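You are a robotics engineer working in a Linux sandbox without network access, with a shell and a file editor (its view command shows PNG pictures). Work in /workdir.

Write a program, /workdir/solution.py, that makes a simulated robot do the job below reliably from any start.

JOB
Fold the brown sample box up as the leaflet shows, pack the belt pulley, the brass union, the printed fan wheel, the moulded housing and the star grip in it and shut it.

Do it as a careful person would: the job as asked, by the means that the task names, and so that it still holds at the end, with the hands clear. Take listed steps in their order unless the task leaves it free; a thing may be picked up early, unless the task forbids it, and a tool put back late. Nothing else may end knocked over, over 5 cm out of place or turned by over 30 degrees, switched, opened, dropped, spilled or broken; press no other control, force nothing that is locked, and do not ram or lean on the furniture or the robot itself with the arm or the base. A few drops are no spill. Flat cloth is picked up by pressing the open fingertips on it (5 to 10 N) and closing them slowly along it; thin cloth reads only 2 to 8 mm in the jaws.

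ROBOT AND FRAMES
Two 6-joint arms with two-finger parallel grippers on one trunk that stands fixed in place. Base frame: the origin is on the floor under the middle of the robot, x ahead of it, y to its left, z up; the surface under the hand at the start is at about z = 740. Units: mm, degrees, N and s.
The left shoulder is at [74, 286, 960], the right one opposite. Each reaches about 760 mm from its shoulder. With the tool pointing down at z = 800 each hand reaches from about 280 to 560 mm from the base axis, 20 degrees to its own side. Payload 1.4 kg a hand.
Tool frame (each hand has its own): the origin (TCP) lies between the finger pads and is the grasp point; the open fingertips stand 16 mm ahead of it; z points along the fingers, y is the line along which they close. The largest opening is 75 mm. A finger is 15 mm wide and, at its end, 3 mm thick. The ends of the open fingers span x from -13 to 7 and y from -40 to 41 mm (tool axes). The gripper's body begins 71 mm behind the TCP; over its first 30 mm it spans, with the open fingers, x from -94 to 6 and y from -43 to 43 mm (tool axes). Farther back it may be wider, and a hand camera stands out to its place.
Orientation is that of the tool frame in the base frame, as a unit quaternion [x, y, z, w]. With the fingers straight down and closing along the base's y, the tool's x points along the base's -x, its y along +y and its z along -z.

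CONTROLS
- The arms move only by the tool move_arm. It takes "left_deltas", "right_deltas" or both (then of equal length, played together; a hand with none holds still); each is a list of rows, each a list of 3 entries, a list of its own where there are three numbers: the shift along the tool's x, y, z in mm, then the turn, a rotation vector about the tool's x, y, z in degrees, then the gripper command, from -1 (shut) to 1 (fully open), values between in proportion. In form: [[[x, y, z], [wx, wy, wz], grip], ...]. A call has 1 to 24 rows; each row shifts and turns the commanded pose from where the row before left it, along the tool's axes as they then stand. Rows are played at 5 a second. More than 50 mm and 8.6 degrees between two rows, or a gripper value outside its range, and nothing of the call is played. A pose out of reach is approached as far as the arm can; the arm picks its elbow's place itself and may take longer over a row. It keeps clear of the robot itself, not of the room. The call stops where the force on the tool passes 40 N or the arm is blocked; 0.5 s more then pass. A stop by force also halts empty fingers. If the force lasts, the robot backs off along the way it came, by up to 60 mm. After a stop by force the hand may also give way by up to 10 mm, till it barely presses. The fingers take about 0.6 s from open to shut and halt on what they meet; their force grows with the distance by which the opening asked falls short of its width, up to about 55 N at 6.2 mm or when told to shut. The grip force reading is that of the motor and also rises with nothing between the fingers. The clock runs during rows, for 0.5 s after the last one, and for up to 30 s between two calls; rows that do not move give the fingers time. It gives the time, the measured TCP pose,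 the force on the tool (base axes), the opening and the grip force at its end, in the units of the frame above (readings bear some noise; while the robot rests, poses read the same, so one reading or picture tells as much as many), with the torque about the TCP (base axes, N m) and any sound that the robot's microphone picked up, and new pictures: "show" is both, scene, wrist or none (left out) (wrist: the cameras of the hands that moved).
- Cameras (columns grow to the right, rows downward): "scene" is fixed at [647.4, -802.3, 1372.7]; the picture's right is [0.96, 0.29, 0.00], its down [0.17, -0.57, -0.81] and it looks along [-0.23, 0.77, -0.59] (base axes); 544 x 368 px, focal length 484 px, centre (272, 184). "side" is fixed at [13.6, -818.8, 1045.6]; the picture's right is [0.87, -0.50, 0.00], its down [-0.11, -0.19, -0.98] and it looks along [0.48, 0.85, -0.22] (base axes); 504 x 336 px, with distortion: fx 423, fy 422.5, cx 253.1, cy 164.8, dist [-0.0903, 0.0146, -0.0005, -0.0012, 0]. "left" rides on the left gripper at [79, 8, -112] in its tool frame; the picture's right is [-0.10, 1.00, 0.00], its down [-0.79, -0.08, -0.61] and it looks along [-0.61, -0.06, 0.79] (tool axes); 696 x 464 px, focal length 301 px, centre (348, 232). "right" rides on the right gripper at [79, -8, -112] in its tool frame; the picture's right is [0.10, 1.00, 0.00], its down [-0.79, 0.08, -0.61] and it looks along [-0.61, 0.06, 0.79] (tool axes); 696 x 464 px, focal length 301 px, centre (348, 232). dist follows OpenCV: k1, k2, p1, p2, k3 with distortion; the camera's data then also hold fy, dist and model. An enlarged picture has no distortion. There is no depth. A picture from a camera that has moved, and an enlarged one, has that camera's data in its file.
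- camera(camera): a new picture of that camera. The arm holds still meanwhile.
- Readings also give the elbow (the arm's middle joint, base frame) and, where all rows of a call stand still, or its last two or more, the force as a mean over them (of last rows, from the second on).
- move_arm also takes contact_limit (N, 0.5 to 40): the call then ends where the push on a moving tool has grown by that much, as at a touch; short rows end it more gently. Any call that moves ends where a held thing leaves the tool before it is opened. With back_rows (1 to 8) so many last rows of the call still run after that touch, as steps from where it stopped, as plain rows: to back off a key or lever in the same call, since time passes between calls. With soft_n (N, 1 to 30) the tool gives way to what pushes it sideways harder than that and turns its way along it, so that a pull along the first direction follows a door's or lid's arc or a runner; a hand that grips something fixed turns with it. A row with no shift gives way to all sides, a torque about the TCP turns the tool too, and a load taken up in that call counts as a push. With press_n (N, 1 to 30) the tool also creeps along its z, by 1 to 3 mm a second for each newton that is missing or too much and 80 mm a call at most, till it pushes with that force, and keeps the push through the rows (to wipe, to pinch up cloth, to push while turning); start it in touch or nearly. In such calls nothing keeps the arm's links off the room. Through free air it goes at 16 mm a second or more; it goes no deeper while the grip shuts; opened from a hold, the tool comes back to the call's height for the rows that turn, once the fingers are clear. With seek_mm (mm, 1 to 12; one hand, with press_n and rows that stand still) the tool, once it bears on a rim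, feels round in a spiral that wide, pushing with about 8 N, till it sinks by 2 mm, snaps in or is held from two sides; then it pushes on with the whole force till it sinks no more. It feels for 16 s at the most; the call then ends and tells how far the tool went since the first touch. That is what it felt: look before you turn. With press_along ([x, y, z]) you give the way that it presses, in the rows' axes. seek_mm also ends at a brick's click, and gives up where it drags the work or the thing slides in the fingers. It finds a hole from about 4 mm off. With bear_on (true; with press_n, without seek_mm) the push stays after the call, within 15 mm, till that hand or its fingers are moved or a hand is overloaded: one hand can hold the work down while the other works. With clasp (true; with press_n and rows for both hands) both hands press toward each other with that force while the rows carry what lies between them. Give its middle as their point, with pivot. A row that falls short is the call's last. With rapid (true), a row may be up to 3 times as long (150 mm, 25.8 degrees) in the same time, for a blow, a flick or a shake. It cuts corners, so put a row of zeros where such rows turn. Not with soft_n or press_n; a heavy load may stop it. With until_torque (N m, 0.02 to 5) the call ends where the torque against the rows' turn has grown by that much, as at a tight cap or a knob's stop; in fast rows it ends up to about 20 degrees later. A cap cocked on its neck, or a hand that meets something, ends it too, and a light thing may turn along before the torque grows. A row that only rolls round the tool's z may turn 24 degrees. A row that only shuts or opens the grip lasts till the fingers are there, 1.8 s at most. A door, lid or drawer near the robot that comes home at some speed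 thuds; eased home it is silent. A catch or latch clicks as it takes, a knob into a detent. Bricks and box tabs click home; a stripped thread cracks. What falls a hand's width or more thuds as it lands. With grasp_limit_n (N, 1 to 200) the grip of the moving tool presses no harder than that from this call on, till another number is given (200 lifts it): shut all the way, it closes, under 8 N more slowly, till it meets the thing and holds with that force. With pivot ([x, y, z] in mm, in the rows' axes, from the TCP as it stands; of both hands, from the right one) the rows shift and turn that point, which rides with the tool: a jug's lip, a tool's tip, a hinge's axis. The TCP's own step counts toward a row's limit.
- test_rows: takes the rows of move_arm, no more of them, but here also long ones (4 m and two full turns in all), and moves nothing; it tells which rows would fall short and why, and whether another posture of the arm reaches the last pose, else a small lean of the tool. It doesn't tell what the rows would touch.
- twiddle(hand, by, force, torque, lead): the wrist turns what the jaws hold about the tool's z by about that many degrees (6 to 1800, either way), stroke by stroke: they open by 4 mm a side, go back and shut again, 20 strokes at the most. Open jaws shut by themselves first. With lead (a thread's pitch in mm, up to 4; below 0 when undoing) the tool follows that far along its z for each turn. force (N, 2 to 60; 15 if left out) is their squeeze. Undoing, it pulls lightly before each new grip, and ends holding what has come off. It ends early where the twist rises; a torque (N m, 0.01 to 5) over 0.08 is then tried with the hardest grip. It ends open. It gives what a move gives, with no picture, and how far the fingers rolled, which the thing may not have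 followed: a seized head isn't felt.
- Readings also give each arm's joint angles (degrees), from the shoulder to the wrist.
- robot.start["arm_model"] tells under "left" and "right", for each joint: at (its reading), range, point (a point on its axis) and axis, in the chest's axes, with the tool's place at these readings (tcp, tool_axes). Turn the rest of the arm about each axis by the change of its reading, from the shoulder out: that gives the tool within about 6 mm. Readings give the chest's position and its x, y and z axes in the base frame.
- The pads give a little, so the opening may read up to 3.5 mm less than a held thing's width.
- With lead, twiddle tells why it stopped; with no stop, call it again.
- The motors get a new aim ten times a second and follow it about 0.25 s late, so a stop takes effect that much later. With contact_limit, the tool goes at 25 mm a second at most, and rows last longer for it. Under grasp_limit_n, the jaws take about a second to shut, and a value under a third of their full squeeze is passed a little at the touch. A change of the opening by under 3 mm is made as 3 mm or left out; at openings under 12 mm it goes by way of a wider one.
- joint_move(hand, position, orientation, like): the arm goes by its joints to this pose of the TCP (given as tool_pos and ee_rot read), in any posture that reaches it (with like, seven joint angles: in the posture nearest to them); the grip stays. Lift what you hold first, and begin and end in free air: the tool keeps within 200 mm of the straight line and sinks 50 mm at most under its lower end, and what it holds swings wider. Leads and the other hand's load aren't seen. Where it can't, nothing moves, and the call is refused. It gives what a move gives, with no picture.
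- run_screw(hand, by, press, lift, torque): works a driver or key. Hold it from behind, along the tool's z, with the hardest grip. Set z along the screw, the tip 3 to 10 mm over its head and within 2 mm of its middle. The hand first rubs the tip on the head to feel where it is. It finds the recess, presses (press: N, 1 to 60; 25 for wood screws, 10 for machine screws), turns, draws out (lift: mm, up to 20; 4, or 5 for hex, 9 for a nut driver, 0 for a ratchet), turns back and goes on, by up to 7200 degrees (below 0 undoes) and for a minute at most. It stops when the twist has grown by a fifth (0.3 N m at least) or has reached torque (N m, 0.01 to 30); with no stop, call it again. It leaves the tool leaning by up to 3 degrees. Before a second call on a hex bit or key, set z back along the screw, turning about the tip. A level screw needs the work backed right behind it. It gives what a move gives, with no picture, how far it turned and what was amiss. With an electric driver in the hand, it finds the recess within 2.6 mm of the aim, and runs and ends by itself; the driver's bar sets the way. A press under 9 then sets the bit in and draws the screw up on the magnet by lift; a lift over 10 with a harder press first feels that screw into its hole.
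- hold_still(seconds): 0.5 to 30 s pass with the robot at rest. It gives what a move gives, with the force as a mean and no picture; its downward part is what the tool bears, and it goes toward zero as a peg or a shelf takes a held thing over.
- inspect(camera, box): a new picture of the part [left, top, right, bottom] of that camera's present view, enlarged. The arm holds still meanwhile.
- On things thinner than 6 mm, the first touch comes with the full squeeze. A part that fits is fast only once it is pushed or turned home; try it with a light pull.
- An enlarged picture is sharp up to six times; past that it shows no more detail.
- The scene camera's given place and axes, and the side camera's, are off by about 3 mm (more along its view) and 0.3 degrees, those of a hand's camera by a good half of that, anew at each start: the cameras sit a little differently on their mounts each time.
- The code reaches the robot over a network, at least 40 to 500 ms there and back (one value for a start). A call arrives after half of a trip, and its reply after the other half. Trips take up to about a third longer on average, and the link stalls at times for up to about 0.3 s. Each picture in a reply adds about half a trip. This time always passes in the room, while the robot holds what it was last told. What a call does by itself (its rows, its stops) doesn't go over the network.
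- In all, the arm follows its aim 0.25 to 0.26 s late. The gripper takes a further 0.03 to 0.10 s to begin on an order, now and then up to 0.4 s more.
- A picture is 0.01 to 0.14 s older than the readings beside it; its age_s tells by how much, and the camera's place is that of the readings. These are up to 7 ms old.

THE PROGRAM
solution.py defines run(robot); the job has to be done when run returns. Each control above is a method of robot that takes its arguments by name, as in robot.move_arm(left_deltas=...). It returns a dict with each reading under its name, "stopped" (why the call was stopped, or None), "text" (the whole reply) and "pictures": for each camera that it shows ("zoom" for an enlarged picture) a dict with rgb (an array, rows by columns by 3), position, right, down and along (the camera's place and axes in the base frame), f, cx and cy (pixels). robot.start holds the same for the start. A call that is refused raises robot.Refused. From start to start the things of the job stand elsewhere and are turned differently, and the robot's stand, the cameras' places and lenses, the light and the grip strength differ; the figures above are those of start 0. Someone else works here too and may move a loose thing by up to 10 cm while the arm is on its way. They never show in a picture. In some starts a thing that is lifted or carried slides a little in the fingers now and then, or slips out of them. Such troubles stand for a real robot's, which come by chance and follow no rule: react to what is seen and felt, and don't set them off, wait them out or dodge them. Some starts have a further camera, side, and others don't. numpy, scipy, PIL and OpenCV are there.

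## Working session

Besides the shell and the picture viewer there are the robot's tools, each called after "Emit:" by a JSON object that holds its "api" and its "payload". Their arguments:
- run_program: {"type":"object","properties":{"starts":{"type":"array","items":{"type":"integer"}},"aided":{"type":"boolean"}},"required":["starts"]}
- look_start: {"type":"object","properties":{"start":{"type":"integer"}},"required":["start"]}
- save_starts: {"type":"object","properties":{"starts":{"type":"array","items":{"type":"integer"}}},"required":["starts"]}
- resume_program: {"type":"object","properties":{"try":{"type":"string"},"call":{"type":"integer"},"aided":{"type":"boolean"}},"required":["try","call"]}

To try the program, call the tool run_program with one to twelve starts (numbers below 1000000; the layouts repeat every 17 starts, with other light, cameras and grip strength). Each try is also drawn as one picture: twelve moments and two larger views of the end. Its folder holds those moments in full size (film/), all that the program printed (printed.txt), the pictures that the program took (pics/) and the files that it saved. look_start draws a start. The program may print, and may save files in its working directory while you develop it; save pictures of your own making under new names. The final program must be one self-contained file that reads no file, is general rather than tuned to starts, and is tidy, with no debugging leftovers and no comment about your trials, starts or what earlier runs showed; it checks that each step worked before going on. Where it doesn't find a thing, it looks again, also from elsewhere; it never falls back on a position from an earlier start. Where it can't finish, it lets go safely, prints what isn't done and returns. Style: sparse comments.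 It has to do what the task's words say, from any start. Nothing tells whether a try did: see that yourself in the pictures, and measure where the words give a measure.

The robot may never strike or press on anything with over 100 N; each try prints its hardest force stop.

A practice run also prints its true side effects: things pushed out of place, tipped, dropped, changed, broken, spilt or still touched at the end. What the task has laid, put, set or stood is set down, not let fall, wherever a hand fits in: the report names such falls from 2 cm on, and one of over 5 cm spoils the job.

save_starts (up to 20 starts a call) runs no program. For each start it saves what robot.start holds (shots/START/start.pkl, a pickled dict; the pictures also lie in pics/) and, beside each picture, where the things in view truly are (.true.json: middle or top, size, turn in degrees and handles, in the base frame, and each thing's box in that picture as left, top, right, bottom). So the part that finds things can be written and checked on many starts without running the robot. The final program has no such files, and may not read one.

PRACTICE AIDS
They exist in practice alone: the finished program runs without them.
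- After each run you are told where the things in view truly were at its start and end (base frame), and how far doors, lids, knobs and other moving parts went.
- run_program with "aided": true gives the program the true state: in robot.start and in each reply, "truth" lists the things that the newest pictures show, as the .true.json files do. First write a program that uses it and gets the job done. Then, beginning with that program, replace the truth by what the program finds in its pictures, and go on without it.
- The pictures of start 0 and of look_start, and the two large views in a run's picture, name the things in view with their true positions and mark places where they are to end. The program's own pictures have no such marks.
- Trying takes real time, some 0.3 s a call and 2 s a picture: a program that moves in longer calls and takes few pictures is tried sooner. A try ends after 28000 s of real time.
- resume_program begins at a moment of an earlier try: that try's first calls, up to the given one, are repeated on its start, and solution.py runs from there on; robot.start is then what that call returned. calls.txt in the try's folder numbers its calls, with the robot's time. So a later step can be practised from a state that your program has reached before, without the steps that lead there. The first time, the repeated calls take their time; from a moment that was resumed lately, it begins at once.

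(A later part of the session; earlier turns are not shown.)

Emit:
{"api": "run_program", "payload": {"starts": [4], "aided": true}}

```text
start 4: the program ran to its end; ended at 4 s after 6 calls; force stops 0; side effects: none; picture: runs/002_start4/film.png
truly, at the start (base frame, mm): brown sample box middle [415.0, -12.0, 741.0], turned -87.0 degrees; belt pulley middle [312.0, 252.0, 748.0], turned -93.0 degrees; brown sample box inside top [417.0, -12.0, 743.0], turned -87.0 degrees; brass union middle [420.0, 229.0, 749.0], turned -16.0 degrees; printed fan wheel middle [243.0, -194.0, 749.0], turned -96.0 degrees; moulded housing middle [393.0, -239.0, 748.0], turned 61.0 degrees; star grip middle [308.0, -313.0, 749.0], turned -71.0 degrees; brown sample box left front ear middle [314.0, 96.0, 741.0], turned to -0.0 degrees (shut 90.0, open 0.0); brown sample box left side middle [408.0, 102.0, 741.0], turned to 0.0 degrees (shut 90.0, open 0.0); brown sample box front wall middle [324.0, -18.0, 741.0], turned to -0.0 degrees (shut 90.0, open 0.0); brown sample box wall top middle [298.0, -20.0, 741.0], turned to -0.0 degrees (shut 90.0, open 0.0); brown sample box inner wall middle [272.0, -21.0, 741.0], turned to 0.0 degrees (shut 90.0, open 0.0); brown sample box right front ear middle [328.0, -132.0, 741.0], turned to -0.0 degrees (shut 90.0, open 0.0); brown sample box left back ear middle [499.0, 107.0, 741.0], turned to 0.0 degrees (shut 90.0, open 0.0); brown sample box back wall middle [507.0, -7.0, 741.0], turned to -0.0 degrees (shut 90.0, open 0.0); brown sample box right side middle [422.0, -126.0, 741.0], turned to 0.0 degrees (shut 90.0, open 0.0)
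truly, at the end (base frame, mm): brown sample box middle [415.0, -12.0, 741.0], turned -87.0 degrees; belt pulley middle [312.0, 252.0, 748.0], turned -93.0 degrees; brown sample box inside top [417.0, -12.0, 743.0], turned -87.0 degrees; brass union middle [420.0, 229.0, 749.0], turned -16.0 degrees; printed fan wheel middle [243.0, -194.0, 749.0], turned -96.0 degrees; moulded housing middle [393.0, -239.0, 748.0], turned 61.0 degrees; star grip middle [308.0, -313.0, 749.0], turned -71.0 degrees; brown sample box left front ear middle [314.0, 96.0, 741.0], turned to -0.0 degrees (shut 90.0, open 0.0); brown sample box left side middle [408.0, 102.0, 741.0], turned to 0.0 degrees (shut 90.0, open 0.0); brown sample box front wall middle [324.0, -18.0, 741.0], turned to -0.0 degrees (shut 90.0, open 0.0); brown sample box wall top middle [298.0, -20.0, 741.0], turned to -0.0 degrees (shut 90.0, open 0.0); brown sample box inner wall middle [272.0, -21.0, 741.0], turned to 0.0 degrees (shut 90.0, open 0.0); brown sample box right front ear middle [328.0, -132.0, 741.0], turned to -0.0 degrees (shut 90.0, open 0.0); brown sample box left back ear middle [499.0, 107.0, 741.0], turned to 0.0 degrees (shut 90.0, open 0.0); brown sample box back wall middle [507.0, -7.0, 741.0], turned to -0.0 degrees (shut 90.0, open 0.0); brown sample box right side middle [422.0, -126.0, 741.0], turned to 0.0 degrees (shut 90.0, open 0.0)
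truly, parts that move: brown sample box left front ear turns from 90 (shut) to 0 (open) degrees: -0 at the start, -0 to -0 on the way, -0 at the end; brown sample box left side turns from 90 (shut) to 0 (open) degrees: 0 at the start, 0 to 0 on the way, 0 at the end; brown sample box front wall turns from 90 (shut) to 0 (open) degrees: -0 at the start, -0 to -0 on the way, -0 at the end; brown sample box wall top turns from 90 (shut) to 0 (open) degrees: -0 at the start, -0 to -0 on the way, -0 at the end; brown sample box inner wall turns from 90 (shut) to 0 (open) degrees: 0 at the start, 0 to 0 on the way, 0 at the end; brown sample box right front ear turns from 90 (shut) to 0 (open) degrees: -0 at the start, -0 to -0 on the way, -0 at the end; brown sample box left back ear turns from 90 (shut) to 0 (open) degrees: 0 at the start, 0 to 0 on the way, 0 at the end; brown sample box back wall turns from 90 (shut) to 0 (open) degrees: -0 at the start, -0 to -0 on the way, -0 at the end
 18.0], 'yaw': -96.0, 'tilt': 0, 'foot_top_z': [740.0, 758.0]}, {'name': 'moulded housing', 'centre': [393.0, -239.0, 748.0], 'size': [40.0, 28.0, 17.0], 'yaw': 61.0, 'tilt': 0, 'foot_top_z': [740.0, 757.0]}, {'name': 'star grip', 'centre': [308.0, -313.0, 749.0], 'size': [35.0, 36.0, 18.0], 'yaw': -71.0, 'tilt': 0, 'foot_top_z': [740.0, 758.0]}, {'name': 'brown sample box left front ear', 'centre': [314.0, 96.0, 741.0], 'handles': [[293.0, 85.0, 741.0]], 'moves': 'turns', 'axis': [-0.06, 1.0, 0.0], 'pivot': [343.0, 98.0, 741.0], 'now': -0.0, 'shut_open': [90.0, 0.0]}, {'name': 'brown sample box left side', 'centre': [408.0, 102.0, 741.0], 'moves': 'turns', 'axis': [1.0, 0.06, 0.0], 'pivot': [410.0, 79.0, 741.0], 'now': 0.0, 'shut_open': [90.0, 0.0]}, {'name': 'brown sample box front wall',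 'centre': [324.0, -18.0, 741.0], 'moves': 'turns', 'axis': [-0.06, 1.0, 0.0], 'pivot': [346.0, -17.0, 741.0], 'now': -0.0, 'shut_open': [90.0, 0.0]}, {'name': 'brown sample box wall top', 'centre': [298.0, -20.0, 741.0], 'moves': 'turns', 'axis': [-0.06, 1.0, 0.0], 'pivot': [301.0, -19.0, 741.0], 'now': -0.0, 'shut_open': [90.0, 0.0]}, {'name': 'brown sample box inner wall', 'centre': [272.0, -21.0, 741.0], 'handles': [[258.0, -22.0, 741.0]], 'moves': 'turns', 'axis': [-0.06, 1.0, 0.0], 'pivot': [294.0, -20.0, 741.0], 'now': 0.0, 'shut_open': [90.0, 0.0]}, {'name': 'brown sample box right front ear', 'centre': [328.0, -132.0, 741.0], 'handles': [[306.0, -129.0, 741.0]], 'moves': 'turns', 'axis': [-0.06, 1.0, 0.0], 'pivot': [357.0, -131.0, 741.0], 'now': -0.0, 'shut_open': [90.0, 0.0]}, {'name': 'brown sample box left back ear', 'centre': [499.0, 107.0, 741.0], 'handles': [[519.0, 99.0, 741.0]], 'moves': 'turns', 'axis': [0.06, -1.0, 0.0], 'pivot': [474.0, 106.0, 741.0], 'now': 0.0, 'shut_open': [90.0, 0.0]}, {'name': 'brown sample box back wall', 'centre': [507.0, -7.0, 741.0], 'moves': 'turns', 'axis': [0.06, -1.0, 0.0], 'pivot': [484.0, -8.0, 741.0], 'now': -0.0, 'shut_open': [90.0, 0.0]}, {'name': 'brown sample box right side', 'centre': [422.0, -126.0, 741.0], 'moves': 'turns', 'axis': [-1.0, -0.06, 0.0], 'pivot': [421.0, -104.0, 741.0], 'now': 0.0, 'shut_open': [90.0, 0.0]}]
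2.47 times; it has an f, cx and cy of its own
{'position': array([ 142.8, -753. , 1378.9]), 'right': array([ 0.9548, -0.2972,  0.    ]), 'down': array([-0.1854, -0.5957, -0.7815]), 'along': array([ 0.2323,  0.7462, -0.6239]), 'f': 1071.2, 'cx': 178.0, 'cy': 169.2, 'age_s': 0.073} (368, 544, 3)
```

```bash
cd /workdir; ls -R runs | head -60; cat runs/002_start4/calls.txt; python3 -c "
import cv2,glob,numpy as np
f=sorted(glob.glob('runs/002_start4/pics/*zoom*.png'));print(f)
ims=[cv2.imread(x) for x in f];print([i.shape for i in ims])
ims=[cv2.resize(i,None,fx=1.5,fy=1.5,interpolation=cv2.INTER_CUBIC) for i in ims]
c=np.zeros((552*3,816*2,3),np.uint8)
for k,i in enumerate(ims): c[k//2*552:k//2*552+i.shape[0],k%2*816:k%2*816+i.shape[1]]=i
cv2.imwrite('tmp/a.png',c)"
```

```text
runs:
002_start4

runs/002_start4:
calls.txt
film
film.png
pics
printed.txt
solution.py

runs/002_start4/film:
00_0s.png
01_0s.png
02_0s.png
03_0s.png
04_0s.png
05_0s.png
06_4s.png
07_4s.png
08_4s.png
09_4s.png
10_4s.png
11_4s.png

runs/002_start4/pics:
000_left.json
000_left.png
000_right.json
000_right.png
000_scene.json
000_scene.png
000_side.json
000_side.png
001_zoom.json
001_zoom.png
002_zoom.json
002_zoom.png
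003_zoom.json
003_zoom.png
004_zoom.json
004_zoom.png
005_zoom.json
005_zoom.png
006_zoom.json
006_zoom.png
1 0.2 s inspect
2 0.9 s inspect
3 1.6 s inspect
4 2.3 s inspect
5 3.0 s inspect
6 3.6 s inspect
['runs/002_start4/pics/001_zoom.png', 'runs/002_start4/pics/002_zoom.png', 'runs/002_start4/pics/003_zoom.png', 'runs/002_start4/pics/004_zoom.png', 'runs/002_start4/pics/005_zoom.png', 'runs/002_start4/pics/006_zoom.png']
[(368, 544, 3), (368, 544, 3), (368, 544, 3), (368, 544, 3), (368, 544, 3), (368, 544, 3)]
```

View /workdir/tmp/a.png

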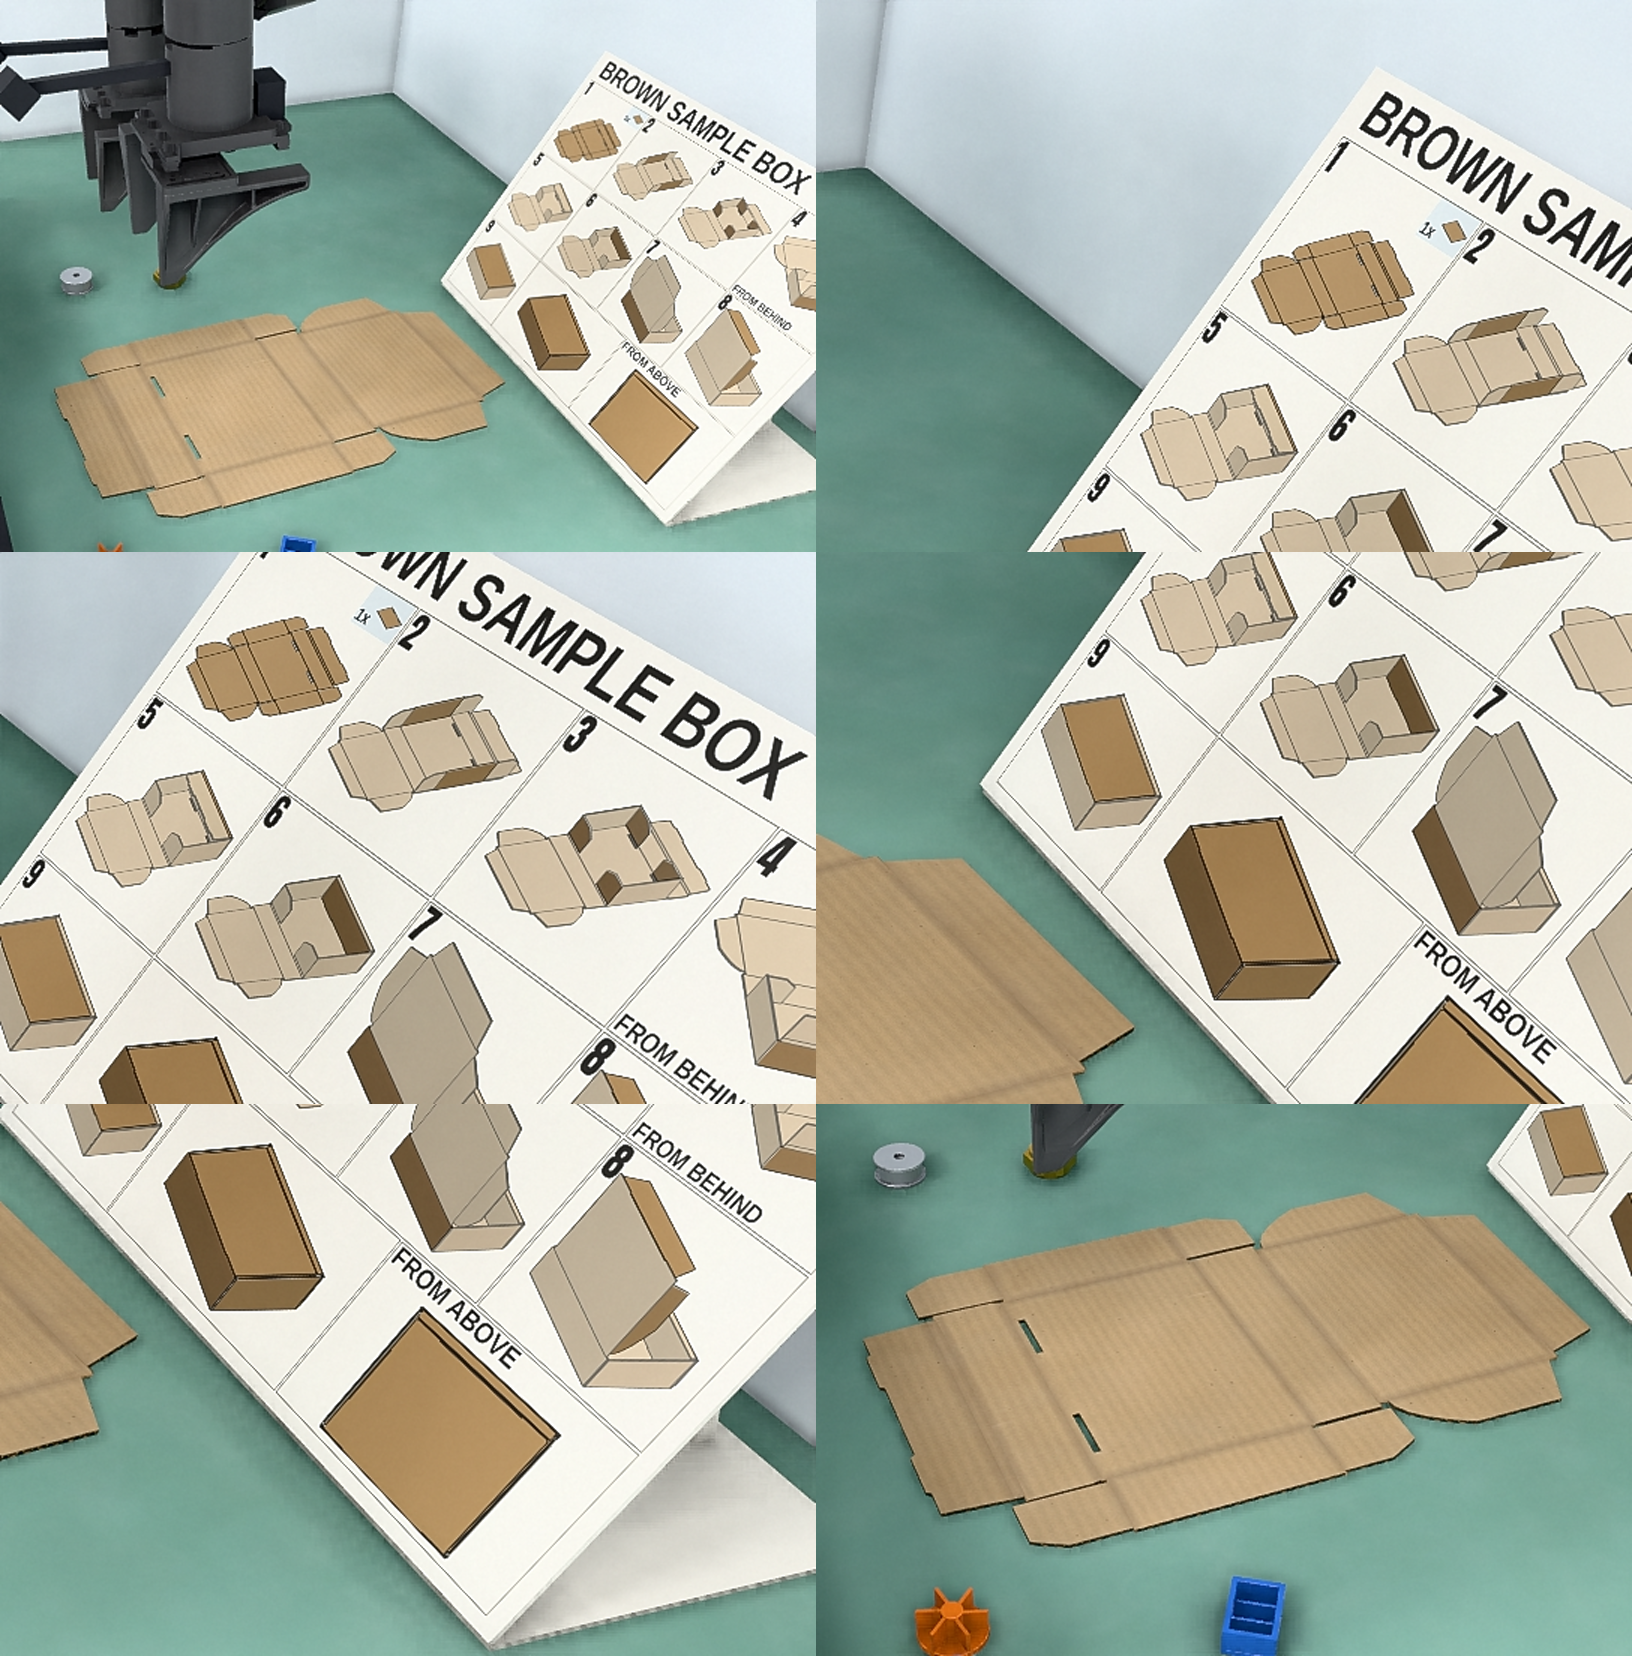

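```bash
cd /workdir; cat > tmp/rect.py <<'E'
import json,cv2,numpy as np,sys
def cam(fn):
    c=json.load(open(fn.replace('.png','.json')));c['rgb']=cv2.imread(fn);return c
def proj(c,P):
    d=P-np.array(c['position']);z=d@np.array(c['along'])
    return np.stack([c['cx']+c['f']*(d@np.array(c['right']))/z,c['cy']+c['f']*(d@np.array(c['down']))/z],-1)
c=cam('runs/002_start4/pics/006_zoom.png')
a=np.radians(3.3);s=3
U,V=np.meshgrid(np.arange(-190,320,1/s),np.arange(160,-160,-1/s))
P=np.stack([415+U*np.cos(a)-V*np.sin(a),-12+U*np.sin(a)+V*np.cos(a),U*0+742.8],-1)
m=proj(c,P).astype(np.float32)-.5
im=cv2.remap(c['rgb'],m[...,0],m[...,1],cv2.INTER_CUBIC)
for u in range(-150,320,50):
    cv2.line(im,((u+190)*s,0),((u+190)*s,20),(0,0,255));cv2.putText(im,str(u),((u+190)*s,35),0,.5,(0,0,255))
for v in range(-150,160,50):
    cv2.line(im,(0,(160-v)*s),(20,(160-v)*s),(0,0,255));cv2.putText(im,str(v),(22,(160-v)*s),0,.5,(0,0,255))
cv2.imwrite('tmp/a.png',im)
E
python3 tmp/rect.py
cat > solution.py <<'E'
import numpy as np, cv2, time
from scipy.spatial.transform import Rotation as Ro
def show(r,tag=''):
    print(tag,r['clock'],r['stopped'],*[f"{k}={r[k]}" for k in ('left_tool_pos','left_ee_rot','left_ft_force','left_width')])
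def run(robot):
    Z=[[0,0,0],[0,0,0],1]
    r=robot.move_arm(left_deltas=[Z]*2);show(r,'zero');print(r['text'])
    for i in range(3):
        r=robot.move_arm(left_deltas=[[[-20,10,10],[0,0,0],1]]*3);show(r,'fw')
        r=robot.move_arm(left_deltas=[Z]*3);show(r,'zero')
        r=robot.move_arm(left_deltas=[[[20,-10,-10],[0,0,0],1]]*3);show(r,'bk')
    for i in range(8):
        r=robot.move_arm(left_deltas=[[[0,1,0],[0,0,0],1]]);show(r,'y1')
    for i in range(8):
        r=robot.move_arm(left_deltas=[[[0,0,-1],[0,0,0],1]]);show(r,'z1')
    for i in range(8):
        r=robot.move_arm(left_deltas=[[[-1,0,0],[0,0,0],1]]);show(r,'x1')
    r=robot.move_arm(left_deltas=[[[-20,0,25],[0,0,0],-1]]*6,show='both');show(r,'down')
    r=robot.move_arm(left_deltas=[[[0,0,5],[0,0,0],-1]]*20,contact_limit=6,show='both');show(r,'touch');print(r['text'])
    r=robot.move_arm(left_deltas=[[[0,0,0],[0,0,0],-1]]*3);show(r,'zero')
    for i in range(6):
        r=robot.move_arm(left_deltas=[[[0,0,2],[0,0,0],-1]]);show(r,'press')
    r=robot.inspect(camera='scene',box=[200,130,420,250])
    r=robot.move_arm(left_deltas=[[[0,0,-25],[0,0,0],-1]]*4,show='both');show(r,'up')
    print(robot.test_rows(left_deltas=[[[-100,0,0],[0,0,0],-1]]*4))
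E
```

```text
(no output)
```

View /workdir/tmp/a.png

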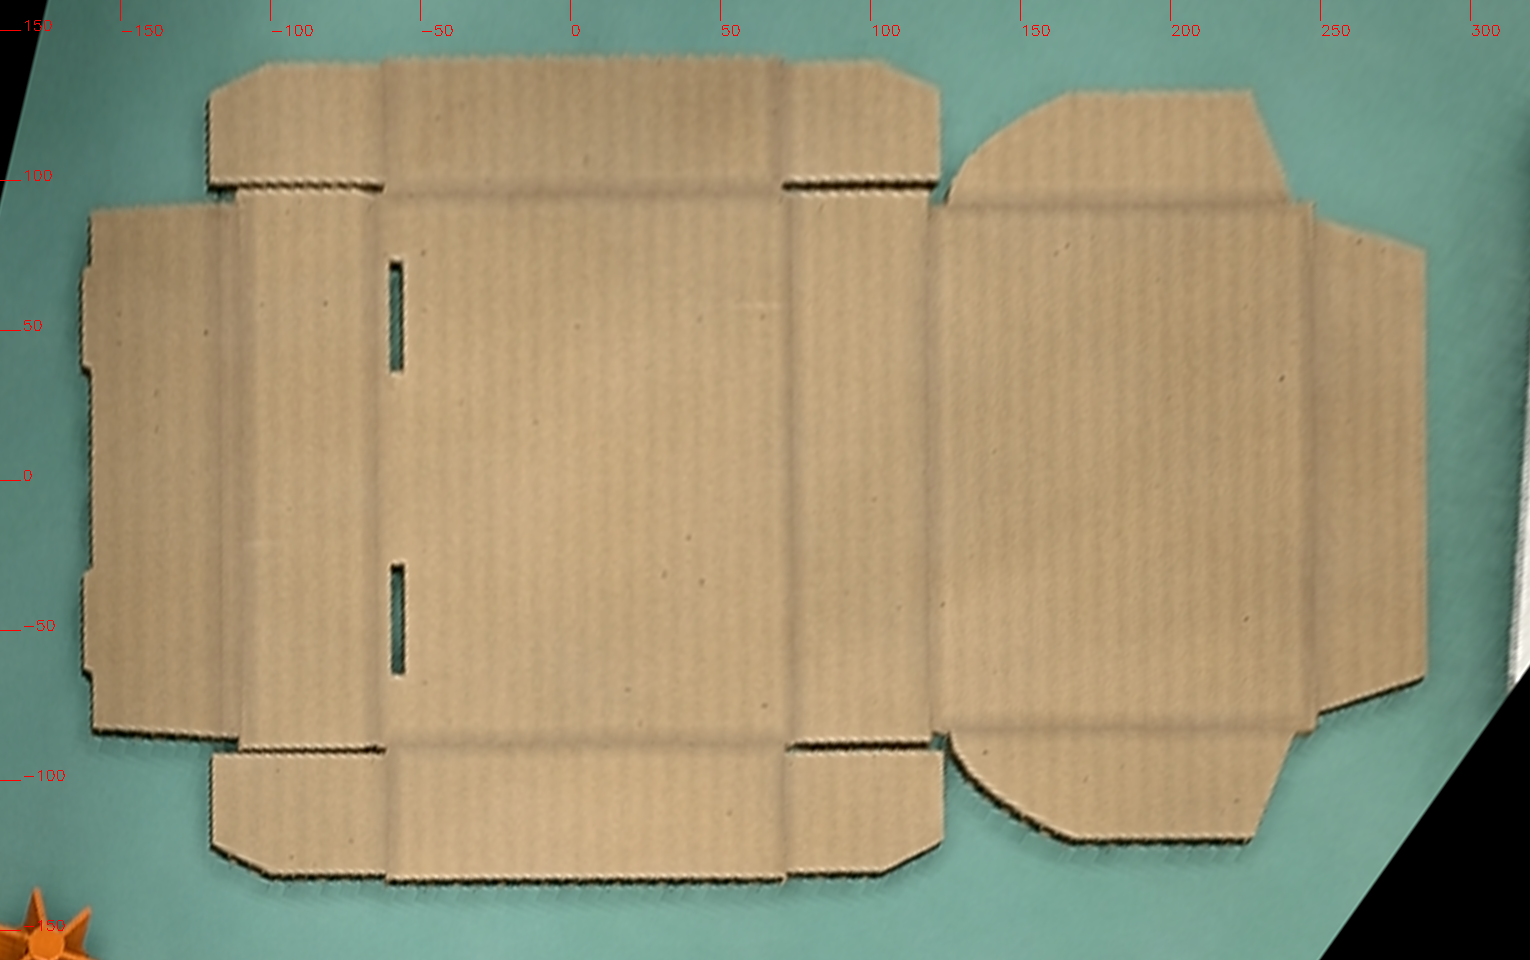

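Emit:
{"api": "run_program", "payload": {"starts": [4], "aided": true}}

```text
start 4: the program ran to its end; ended at 60 s after 46 calls; force stops 0; side effects: none; picture: runs/003_start4/film.png
truly, at the start (base frame, mm): brown sample box middle [415.0, -12.0, 741.0], turned -87.0 degrees; belt pulley middle [312.0, 252.0, 748.0], turned -93.0 degrees; brown sample box inside top [417.0, -12.0, 743.0], turned -87.0 degrees; brass union middle [420.0, 229.0, 749.0], turned -16.0 degrees; printed fan wheel middle [243.0, -194.0, 749.0], turned -96.0 degrees; moulded housing middle [393.0, -239.0, 748.0], turned 61.0 degrees; star grip middle [308.0, -313.0, 749.0], turned -71.0 degrees; brown sample box left front ear middle [314.0, 96.0, 741.0], turned to -0.0 degrees (shut 90.0, open 0.0); brown sample box left side middle [408.0, 102.0, 741.0], turned to 0.0 degrees (shut 90.0, open 0.0); brown sample box front wall middle [324.0, -18.0, 741.0], turned to -0.0 degrees (shut 90.0, open 0.0); brown sample box wall top middle [298.0, -20.0, 741.0], turned to -0.0 degrees (shut 90.0, open 0.0); brown sample box inner wall middle [272.0, -21.0, 741.0], turned to 0.0 degrees (shut 90.0, open 0.0); brown sample box right front ear middle [328.0, -132.0, 741.0], turned to -0.0 degrees (shut 90.0, open 0.0); brown sample box left back ear middle [499.0, 107.0, 741.0], turned to 0.0 degrees (shut 90.0, open 0.0); brown sample box back wall middle [507.0, -7.0, 741.0], turned to -0.0 degrees (shut 90.0, open 0.0); brown sample box right side middle [422.0, -126.0, 741.0], turned to 0.0 degrees (shut 90.0, open 0.0)
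truly, at the end (base frame, mm): brown sample box middle [415.0, -12.0, 741.0], turned -87.0 degrees; belt pulley middle [312.0, 252.0, 748.0], turned -93.0 degrees; brown sample box inside top [417.0, -12.0, 743.0], turned -87.0 degrees; brass union middle [420.0, 229.0, 749.0], turned -16.0 degrees; printed fan wheel middle [243.0, -194.0, 749.0], turned -96.0 degrees; moulded housing middle [393.0, -239.0, 748.0], turned 61.0 degrees; star grip middle [308.0, -313.0, 749.0], turned -71.0 degrees; brown sample box left side middle [408.0, 102.0, 741.0], turned to 0.0 degrees (shut 90.0, open 0.0); brown sample box left back ear middle [499.0, 107.0, 741.0], turned to 0.0 degrees (shut 90.0, open 0.0); brown sample box back wall middle [507.0, -7.0, 741.0], turned to -0.0 degrees (shut 90.0, open 0.0); brown sample box left front ear middle [314.0, 96.0, 741.0], turned to -0.0 degrees (shut 90.0, open 0.0); brown sample box left lid wing middle [590.0, 102.0, 741.0], turned to 0.0 degrees (shut 90.0, open 0.0); brown sample box front wall middle [324.0, -18.0, 741.0], turned to -0.0 degrees (shut 90.0, open 0.0); brown sample box lid middle [593.0, -2.0, 741.0], turned to 0.0 degrees (shut 90.0, open 0.0); brown sample box wall top middle [298.0, -20.0, 741.0], turned to -0.0 degrees (shut 90.0, open 0.0); brown sample box inner wall middle [272.0, -21.0, 741.0], turned to 0.0 degrees (shut 90.0, open 0.0)
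truly, parts that move: brown sample box left front ear turns from 90 (shut) to 0 (open) degrees: -0 at the start, -0 to -0 on the way, -0 at the end; brown sample box left side turns from 90 (shut) to 0 (open) degrees: 0 at the start, 0 to 0 on the way, 0 at the end; brown sample box front wall turns from 90 (shut) to 0 (open) degrees: -0 at the start, -0 to -0 on the way, -0 at the end; brown sample box wall top turns from 90 (shut) to 0 (open) degrees: -0 at the start, -0 to -0 on the way, -0 at the end; brown sample box inner wall turns from 90 (shut) to 0 (open) degrees: 0 at the start, 0 to 0 on the way, 0 at the end; brown sample box right front ear turns from 90 (shut) to 0 (open) degrees: -0 at the start, -0 to -0 on the way, -0 at the end; brown sample box left back ear turns from 90 (shut) to 0 (open) degrees: 0 at the start, 0 to 0 on the way, 0 at the end; brown sample box back wall turns from 90 (shut) to 0 (open) degrees: -0 at the start, -0 to -0 on the way, -0 at the end
e', 'top': [417.0, -12.0, 743.0], 'size': [156.0, 101.0], 'yaw': -87.0}, {'name': 'brass union', 'centre': [420.0, 229.0, 749.0], 'size': [39.0, 34.0, 18.0], 'yaw': -16.0, 'tilt': 0, 'foot_top_z': [740.0, 758.0]}, {'name': 'printed fan wheel', 'centre': [243.0, -194.0, 749.0], 'size': [38.0, 38.0, 18.0], 'yaw': -96.0, 'tilt': 0, 'foot_top_z': [740.0, 758.0]}, {'name': 'moulded housing', 'centre': [393.0, -239.0, 748.0], 'size': [40.0, 28.0, 17.0], 'yaw': 61.0, 'tilt': 0, 'foot_top_z': [740.0, 757.0]}, {'name': 'star grip', 'centre': [308.0, -313.0, 749.0], 'size': [35.0, 36.0, 18.0], 'yaw': -71.0, 'tilt': 0, 'foot_top_z': [740.0, 758.0]}, {'name': 'brown sample box left side', 'centre': [408.0, 102.0, 741.0], 'moves': 'turns', 'axis': [1.0, 0.06, 0.0], 'pivot': [410.0, 79.0, 741.0], 'now':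 0.0, 'shut_open': [90.0, 0.0]}, {'name': 'brown sample box left back ear', 'centre': [499.0, 107.0, 741.0], 'handles': [[519.0, 99.0, 741.0]], 'moves': 'turns', 'axis': [0.06, -1.0, 0.0], 'pivot': [474.0, 106.0, 741.0], 'now': 0.0, 'shut_open': [90.0, 0.0]}, {'name': 'brown sample box back wall', 'centre': [507.0, -7.0, 741.0], 'moves': 'turns', 'axis': [0.06, -1.0, 0.0], 'pivot': [484.0, -8.0, 741.0], 'now': -0.0, 'shut_open': [90.0, 0.0]}, {'name': 'brown sample box left front ear', 'centre': [314.0, 96.0, 741.0], 'handles': [[293.0, 85.0, 741.0]], 'moves': 'turns', 'axis': [-0.06, 1.0, 0.0], 'pivot': [343.0, 98.0, 741.0], 'now': -0.0, 'shut_open': [90.0, 0.0]}, {'name': 'brown sample box left lid wing', 'centre': [590.0, 102.0, 741.0], 'handles': [[599.0, 115.0, 741.0]], 'moves': 'turns', 'axis': [1.0, 0.06, 0.0], 'pivot': [588.0, 85.0, 741.0], 'now': 0.0, 'shut_open': [90.0, 0.0]}, {'name': 'brown sample box front wall', 'centre': [324.0, -18.0, 741.0], 'moves': 'turns', 'axis': [-0.06, 1.0, 0.0], 'pivot': [346.0, -17.0, 741.0], 'now': -0.0, 'shut_open': [90.0, 0.0]}, {'name': 'brown sample box lid', 'centre': [593.0, -2.0, 741.0], 'moves': 'turns', 'axis': [0.06, -1.0, 0.0], 'pivot': [529.0, -6.0, 741.0], 'now': 0.0, 'shut_open': [90.0, 0.0]}, {'name': 'brown sample box wall top', 'centre': [298.0, -20.0, 741.0], 'moves': 'turns', 'axis': [-0.06, 1.0, 0.0], 'pivot': [301.0, -19.0, 741.0], 'now': -0.0, 'shut_open': [90.0, 0.0]}, {'name': 'brown sample box inner wall', 'centre': [272.0, -21.0, 741.0], 'handles': [[258.0, -22.0, 741.0]], 'moves': 'turns', 'axis': [-0.06, 1.0, 0.0], 'pivot': [294.0, -20.0, 741.0], 'now': 0.0, 'shut_open': [90.0, 0.0]}], 'pictures': {}}
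```

```bash
cd /workdir; cat runs/003*/printed.txt
```

```text
zero 1.2 None left_tool_pos=[318.0, 98.4, 953.8] left_ee_rot=[0.002, 1.0, -0.004, -0.001] left_ft_force=[-0.2, 0.0, -0.1] left_width=75.0
clock: 1.2
left_tool_pos: [318.0, 98.4, 953.8]
left_ee_rot: [0.002, 1.0, -0.004, -0.001]
left_ft_force: [-0.2, 0.0, -0.1]
left_mean force: [-0.1, 0.11, 0.01]
left_ft_torque: [0.01, -0.04, 0.01]
left_width: 75.0
left_grip_force: 0.1
left_joint angles: [33.6, 20.1, 0.0, 86.8, 73.0, 89.6, 33.4]
left_elbow: [152.0, 238.9, 1208.0]
right_tool_pos: [300.8, -145.1, 1021.7]
right_ee_rot: [0.001, 1.0, 0.004, 0.0]
right_ft_force: [0.4, 0.1, 0.3]
right_mean force: [-0.08, 0.05, 0.07]
right_ft_torque: [0.01, 0.0, 0.01]
right_width: 75.0
right_grip_force: 0.1
right_joint angles: [28.3, 11.9, 0.0, 81.8, 86.0, 89.6, 28.4]
right_elbow: [126.0, -265.1, 1218.1]
left joints allow a turn about the tool's z of: [160.0, -80.0]
chest position: [0.0, 0.2, 960.0]
chest axes: [[1.0, 0.0, 0.0], [0.0, 1.0, 0.0], [0.0, 0.0, 1.0]]
fw 2.8 None left_tool_pos=[376.0, 130.9, 924.6] left_ee_rot=[0.001, 1.0, -0.002, -0.002] left_ft_force=[-2.2, 0.4, 1.4] left_width=75.0
zero 4.4 None left_tool_pos=[376.3, 131.5, 924.7] left_ee_rot=[0.0, 1.0, -0.002, -0.002] left_ft_force=[-1.9, 0.7, 0.2] left_width=75.0
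bk 5.9 None left_tool_pos=[318.6, 98.0, 953.1] left_ee_rot=[0.003, 1.0, -0.004, 0.001] left_ft_force=[4.1, -2.3, 0.7] left_width=75.0
fw 7.5 None left_tool_pos=[375.9, 128.4, 923.3] left_ee_rot=[0.0, 1.0, -0.002, -0.003] left_ft_force=[-7.0, 3.3, -3.0] left_width=75.0
zero 9.1 None left_tool_pos=[376.3, 128.1, 923.8] left_ee_rot=[0.0, 1.0, -0.002, -0.002] left_ft_force=[-1.7, 1.2, 0.0] left_width=75.0
bk 10.6 None left_tool_pos=[319.9, 96.0, 951.8] left_ee_rot=[0.004, 1.0, -0.004, 0.0] left_ft_force=[3.4, -2.3, -0.4] left_width=75.0
fw 12.2 None left_tool_pos=[376.9, 126.1, 925.2] left_ee_rot=[0.0, 1.0, -0.002, -0.003] left_ft_force=[-9.6, 3.3, -2.5] left_width=75.0
zero 13.8 None left_tool_pos=[377.5, 125.6, 925.5] left_ee_rot=[0.0, 1.0, -0.002, -0.002] left_ft_force=[-1.8, 0.3, -0.4] left_width=75.0
bk 15.3 None left_tool_pos=[320.3, 96.9, 954.0] left_ee_rot=[0.003, 1.0, -0.004, 0.001] left_ft_force=[-0.1, 1.0, -1.4] left_width=75.0
y1 16.5 None left_tool_pos=[320.3, 98.8, 953.1] left_ee_rot=[0.002, 1.0, -0.004, 0.0] left_ft_force=[6.2, -3.9, 3.1] left_width=75.0
y1 17.6 None left_tool_pos=[319.2, 99.6, 952.3] left_ee_rot=[0.001, 1.0, -0.003, -0.003] left_ft_force=[2.0, -2.3, 0.2] left_width=75.0
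y1 18.9 None left_tool_pos=[319.1, 99.6, 952.3] left_ee_rot=[0.001, 1.0, -0.003, -0.003] left_ft_force=[1.8, -1.1, -0.4] left_width=75.0
y1 20.1 None left_tool_pos=[318.2, 101.3, 953.0] left_ee_rot=[0.001, 1.0, -0.003, -0.002] left_ft_force=[3.0, -2.9, 1.0] left_width=75.0
y1 21.2 None left_tool_pos=[317.7, 102.5, 952.6] left_ee_rot=[0.0, 1.0, -0.002, -0.004] left_ft_force=[2.2, -1.4, 1.0] left_width=75.0
y1 22.4 None left_tool_pos=[318.0, 103.7, 952.0] left_ee_rot=[0.0, 1.0, -0.002, -0.004] left_ft_force=[1.8, -2.1, 0.3] left_width=75.0
y1 23.6 None left_tool_pos=[318.0, 104.2, 952.0] left_ee_rot=[0.001, 1.0, -0.002, -0.004] left_ft_force=[4.9, -2.3, 2.4] left_width=75.0
y1 24.7 None left_tool_pos=[318.5, 105.3, 952.6] left_ee_rot=[0.001, 1.0, -0.002, -0.004] left_ft_force=[1.3, -1.2, 0.3] left_width=75.0
z1 25.9 None left_tool_pos=[318.5, 105.3, 952.6] left_ee_rot=[0.001, 1.0, -0.002, -0.004] left_ft_force=[1.5, -1.7, 0.6] left_width=75.0
z1 27.1 None left_tool_pos=[318.3, 105.5, 953.0] left_ee_rot=[0.0, 1.0, -0.002, -0.004] left_ft_force=[1.7, -0.6, -0.9] left_width=75.0
z1 28.2 None left_tool_pos=[317.9, 105.6, 953.3] left_ee_rot=[0.0, 1.0, -0.002, -0.004] left_ft_force=[1.3, -2.0, 0.2] left_width=75.0
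z1 29.4 None left_tool_pos=[317.8, 105.4, 954.6] left_ee_rot=[0.001, 1.0, -0.002, -0.004] left_ft_force=[-0.6, 0.6, -1.3] left_width=75.0
z1 30.6 None left_tool_pos=[317.6, 105.4, 955.3] left_ee_rot=[0.001, 1.0, -0.002, -0.004] left_ft_force=[-0.5, 0.5, 0.0] left_width=75.0
z1 31.7 None left_tool_pos=[317.1, 106.1, 955.8] left_ee_rot=[0.001, 1.0, -0.001, -0.004] left_ft_force=[-0.1, -0.5, -1.7] left_width=75.0
z1 32.9 None left_tool_pos=[318.1, 105.2, 958.3] left_ee_rot=[0.001, 1.0, -0.003, -0.003] left_ft_force=[0.1, 0.5, -0.8] left_width=75.0
z1 34.1 None left_tool_pos=[318.4, 106.2, 958.7] left_ee_rot=[0.001, 1.0, -0.002, -0.003] left_ft_force=[2.8, -2.3, -1.1] left_width=75.0
x1 35.3 None left_tool_pos=[319.1, 105.5, 959.6] left_ee_rot=[0.001, 1.0, -0.003, -0.002] left_ft_force=[-1.1, 1.7, -1.2] left_width=75.0
x1 36.5 None left_tool_pos=[319.1, 105.4, 959.7] left_ee_rot=[0.001, 1.0, -0.003, -0.001] left_ft_force=[-1.1, 1.1, 0.0] left_width=75.0
x1 37.6 None left_tool_pos=[320.2, 105.1, 961.1] left_ee_rot=[0.001, 1.0, -0.004, 0.0] left_ft_force=[-0.6, 0.1, -0.6] left_width=75.0
x1 38.8 None left_tool_pos=[321.5, 105.7, 962.0] left_ee_rot=[0.0, 1.0, -0.004, 0.001] left_ft_force=[-2.8, 0.7, -1.6] left_width=75.0
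x1 40.0 None left_tool_pos=[322.1, 105.3, 961.8] left_ee_rot=[0.001, 1.0, -0.004, 0.001] left_ft_force=[-2.1, 0.2, -0.4] left_width=75.0
x1 41.1 None left_tool_pos=[323.1, 105.7, 962.1] left_ee_rot=[0.001, 1.0, -0.004, 0.001] left_ft_force=[-2.9, 0.6, -1.4] left_width=75.0
x1 42.4 None left_tool_pos=[324.3, 106.6, 962.4] left_ee_rot=[0.0, 1.0, -0.004, 0.002] left_ft_force=[-2.5, 0.7, -1.2] left_width=75.0
x1 43.5 None left_tool_pos=[325.1, 106.2, 961.9] left_ee_rot=[0.0, 1.0, -0.004, 0.001] left_ft_force=[-1.8, 0.7, -1.4] left_width=75.0
down 45.7 None left_tool_pos=[445.9, 107.7, 814.5] left_ee_rot=[0.0, 1.0, -0.002, -0.002] left_ft_force=[-8.5, 4.4, 0.5] left_width=0.0
touch 47.5 stopped in row 2 (left hand): the force on the tool changed by as much as was asked; the commanded pose now lies on the row's line, as far along as the tool got left_tool_pos=[446.7, 107.0, 812.9] left_ee_rot=[0.0, 1.0, -0.001, -0.002] left_ft_force=[-2.4, 1.0, -0.6] left_width=0.0
clock: 47.5
left_tool_pos: [446.7, 107.0, 812.9]
left_ee_rot: [0.0, 1.0, -0.001, -0.002]
left_ft_force: [-2.4, 1.0, -0.6]
left_ft_torque: [0.0, 0.02, 0.02]
left_width: 0.0
left_grip_force: 44.6
left_joint angles: [24.1, 52.7, 0.0, 66.5, 61.1, 89.8, 24.0]
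left_elbow: [270.0, 205.8, 1120.1]
right_tool_pos: [300.7, -145.0, 1021.7]
right_ee_rot: [0.0, 1.0, 0.004, 0.0]
right_ft_force: [0.0, -0.3, 0.2]
right_ft_torque: [-0.02, 0.0, 0.01]
right_width: 75.0
right_grip_force: 0.0
right_joint angles: [28.4, 11.9, 0.0, 81.8, 86.0, 89.6, 28.4]
right_elbow: [126.0, -265.1, 1218.1]
left joints allow a turn about the tool's z of: [140.0, -90.0]
chest position: [0.0, 0.2, 960.0]
chest axes: [[1.0, 0.0, 0.0], [0.0, 1.0, 0.0], [0.0, 0.0, 1.0]]
stopped in row 2 (left hand): the force on the tool changed by as much as was asked; the commanded pose now lies on the row's line, as far along as the tool got
zero 49.4 None left_tool_pos=[449.1, 106.2, 815.2] left_ee_rot=[0.0, 1.0, -0.003, 0.0] left_ft_force=[-2.4, 0.4, -0.1] left_width=0.0
press 50.6 None left_tool_pos=[449.1, 105.8, 815.0] left_ee_rot=[0.0, 1.0, -0.003, 0.001] left_ft_force=[-0.6, 0.2, -0.1] left_width=0.0
press 51.9 None left_tool_pos=[447.9, 107.2, 811.3] left_ee_rot=[0.0, 1.0, -0.002, 0.001] left_ft_force=[9.8, -4.6, -0.6] left_width=0.0
press 53.1 None left_tool_pos=[447.1, 106.1, 810.0] left_ee_rot=[0.001, 1.0, -0.003, 0.0] left_ft_force=[6.7, -2.9, 0.8] left_width=0.0
press 54.3 None left_tool_pos=[446.0, 106.4, 807.2] left_ee_rot=[0.001, 1.0, -0.002, -0.001] left_ft_force=[0.2, -0.2, 0.1] left_width=0.0
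press 55.4 None left_tool_pos=[446.2, 106.4, 805.9] left_ee_rot=[0.001, 1.0, -0.003, 0.0] left_ft_force=[-0.7, 1.3, 1.1] left_width=0.0
press 56.6 None left_tool_pos=[447.0, 105.1, 805.1] left_ee_rot=[0.001, 1.0, -0.004, 0.003] left_ft_force=[-3.5, 2.6, 1.0] left_width=0.0
up 59.0 None left_tool_pos=[446.5, 107.4, 899.5] left_ee_rot=[0.001, 1.0, 0.0, -0.004] left_ft_force=[-5.5, 2.6, -2.3] left_width=0.0
{'stopped': None, 'text': 'left hand would fall short: row 1, 2, 3, 4 (row 1: joint 4 at its end (1 is at the shoulder); short by 72.0 mm and 0.0 degrees; no clear posture reaches the last pose from here)', 'left hand would fall short': 'row 1, 2, 3, 4 (row 1: joint 4 at its end (1 is at the shoulder); short by 72.0 mm and 0.0 degrees; no clear posture reaches the last pose from here)', 'truth': [{'name': 'brown sample box', 'centre': [415.0, -12.0, 741.0], 'size': [183.0, 138.0, 3.0], 'yaw': -87.0, 'tilt': 0, 'foot_top_z': [740.0, 743.0]}, {'name': 'belt pulley', 'centre': [312.0, 252.0, 748.0], 'size': [38.0, 38.0, 17.0], 'yaw': -93.0, 'tilt': 0, 'foot_top_z': [740.0, 757.0]}, {'name': 'brown sample box inside', 'top': [417.0, -12.0, 743.0], 'size': [156.0, 101.0], 'yaw': -87.0}, {'name': 'brass union', 'centre': [420.0, 229.0, 749.0], 'size': [39.0, 34.0, 18.0], 'yaw': -16.0, 'tilt': 0, 'foot_top_z': [740.0, 758.0]}, {'name': 'printed fan wheel', 'centre': [243.0, -194.0, 749.0], 'size': [38.0, 38.0, 18.0], 'yaw': -96.0, 'tilt': 0, 'foot_top_z': [740.0, 758.0]}, {'name': 'moulded housing', 'centre': [393.0, -239.0, 748.0], 'size': [40.0, 28.0, 17.0], 'yaw': 61.0, 'tilt': 0, 'foot_top_z': [740.0, 757.0]}, {'name': 'star grip', 'centre': [308.0, -313.0, 749.0], 'size': [35.0, 36.0, 18.0], 'yaw': -71.0, 'tilt': 0, 'foot_top_z': [740.0, 758.0]}, {'name': 'brown sample box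 left side', 'centre': [408.0, 102.0, 741.0], 'moves': 'turns', 'axis': [1.0, 0.06, 0.0], 'pivot': [410.0, 79.0, 741.0], 'now': 0.0, 'shut_open': [90.0, 0.0]}, {'name': 'brown sample box left back ear', 'centre': [499.0, 107.0, 741.0], 'handles': [[519.0, 99.0, 741.0]], 'moves': 'turns', 'axis': [0.06, -1.0, 0.0], 'pivot': [474.0, 106.0, 741.0], 'now': 0.0, 'shut_open': [90.0, 0.0]}, {'name': 'brown sample box back wall', 'centre': [507.0, -7.0, 741.0], 'moves': 'turns', 'axis': [0.06, -1.0, 0.0], 'pivot': [484.0, -8.0, 741.0], 'now': -0.0, 'shut_open': [90.0, 0.0]}, {'name': 'brown sample box left front ear', 'centre': [314.0, 96.0, 741.0], 'handles': [[293.0, 85.0, 741.0]], 'moves': 'turns', 'axis': [-0.06, 1.0, 0.0], 'pivot': [343.0, 98.0, 741.0], 'now': -0.0, 'shut_open': [90.0, 0.0]}, {'name': 'brown sample box left lid wing', 'centre': [590.0, 102.0, 741.0], 'handles': [[599.0, 115.0, 741.0]], 'moves': 'turns', 'axis': [1.0, 0.06, 0.0], 'pivot': [588.0, 85.0, 741.0], 'now': 0.0, 'shut_open': [90.0, 0.0]}, {'name': 'brown sample box front wall', 'centre': [324.0, -18.0, 741.0], 'moves': 'turns', 'axis': [-0.06, 1.0, 0.0], 'pivot': [346.0, -17.0, 741.0], 'now': -0.0, 'shut_open': [90.0, 0.0]}, {'name': 'brown sample box lid', 'centre': [593.0, -2.0, 741.0], 'moves': 'turns', 'axis': [0.06, -1.0, 0.0], 'pivot': [529.0, -6.0, 741.0], 'now': 0.0, 'shut_open': [90.0, 0.0]}, {'name': 'brown sample box wall top', 'centre': [298.0, -20.0, 741.0], 'moves': 'turns', 'axis': [-0.06, 1.0, 0.0], 'pivot': [301.0, -19.0, 741.0], 'now': -0.0, 'shut_open': [90.0, 0.0]}, {'name': 'brown sample box inner wall', 'centre': [272.0, -21.0, 741.0], 'handles': [[258.0, -22.0, 741.0]], 'moves': 'turns', 'axis': [-0.06, 1.0, 0.0], 'pivot': [294.0, -20.0, 741.0], 'now': 0.0, 'shut_open': [90.0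, 0.0]}], 'pictures': {}}
```

```bash
cd /workdir
ls runs/003_start4/pics; python3 -c "
import cv2,glob,numpy as np
f=sorted(glob.glob('runs/003_start4/pics/*.png'))
f=[x for x in f if 'left' in x or 'zoom' in x][:4];print(f)
ims=[cv2.resize(cv2.imread(x),(696,464)) for x in f]
cv2.imwrite('tmp/a.png',np.vstack([np.hstack(ims[:2]),np.hstack(ims[2:4])]))"
```

```text
000_left.json
000_left.png
000_right.json
000_right.png
000_scene.json
000_scene.png
000_side.json
000_side.png
042_left.json
042_left.png
042_scene.json
042_scene.png
043_left.json
043_left.png
043_scene.json
043_scene.png
052_zoom.json
052_zoom.png
053_left.json
053_left.png
053_scene.json
053_scene.png
['runs/003_start4/pics/000_left.png', 'runs/003_start4/pics/042_left.png', 'runs/003_start4/pics/043_left.png', 'runs/003_start4/pics/052_zoom.png']
```

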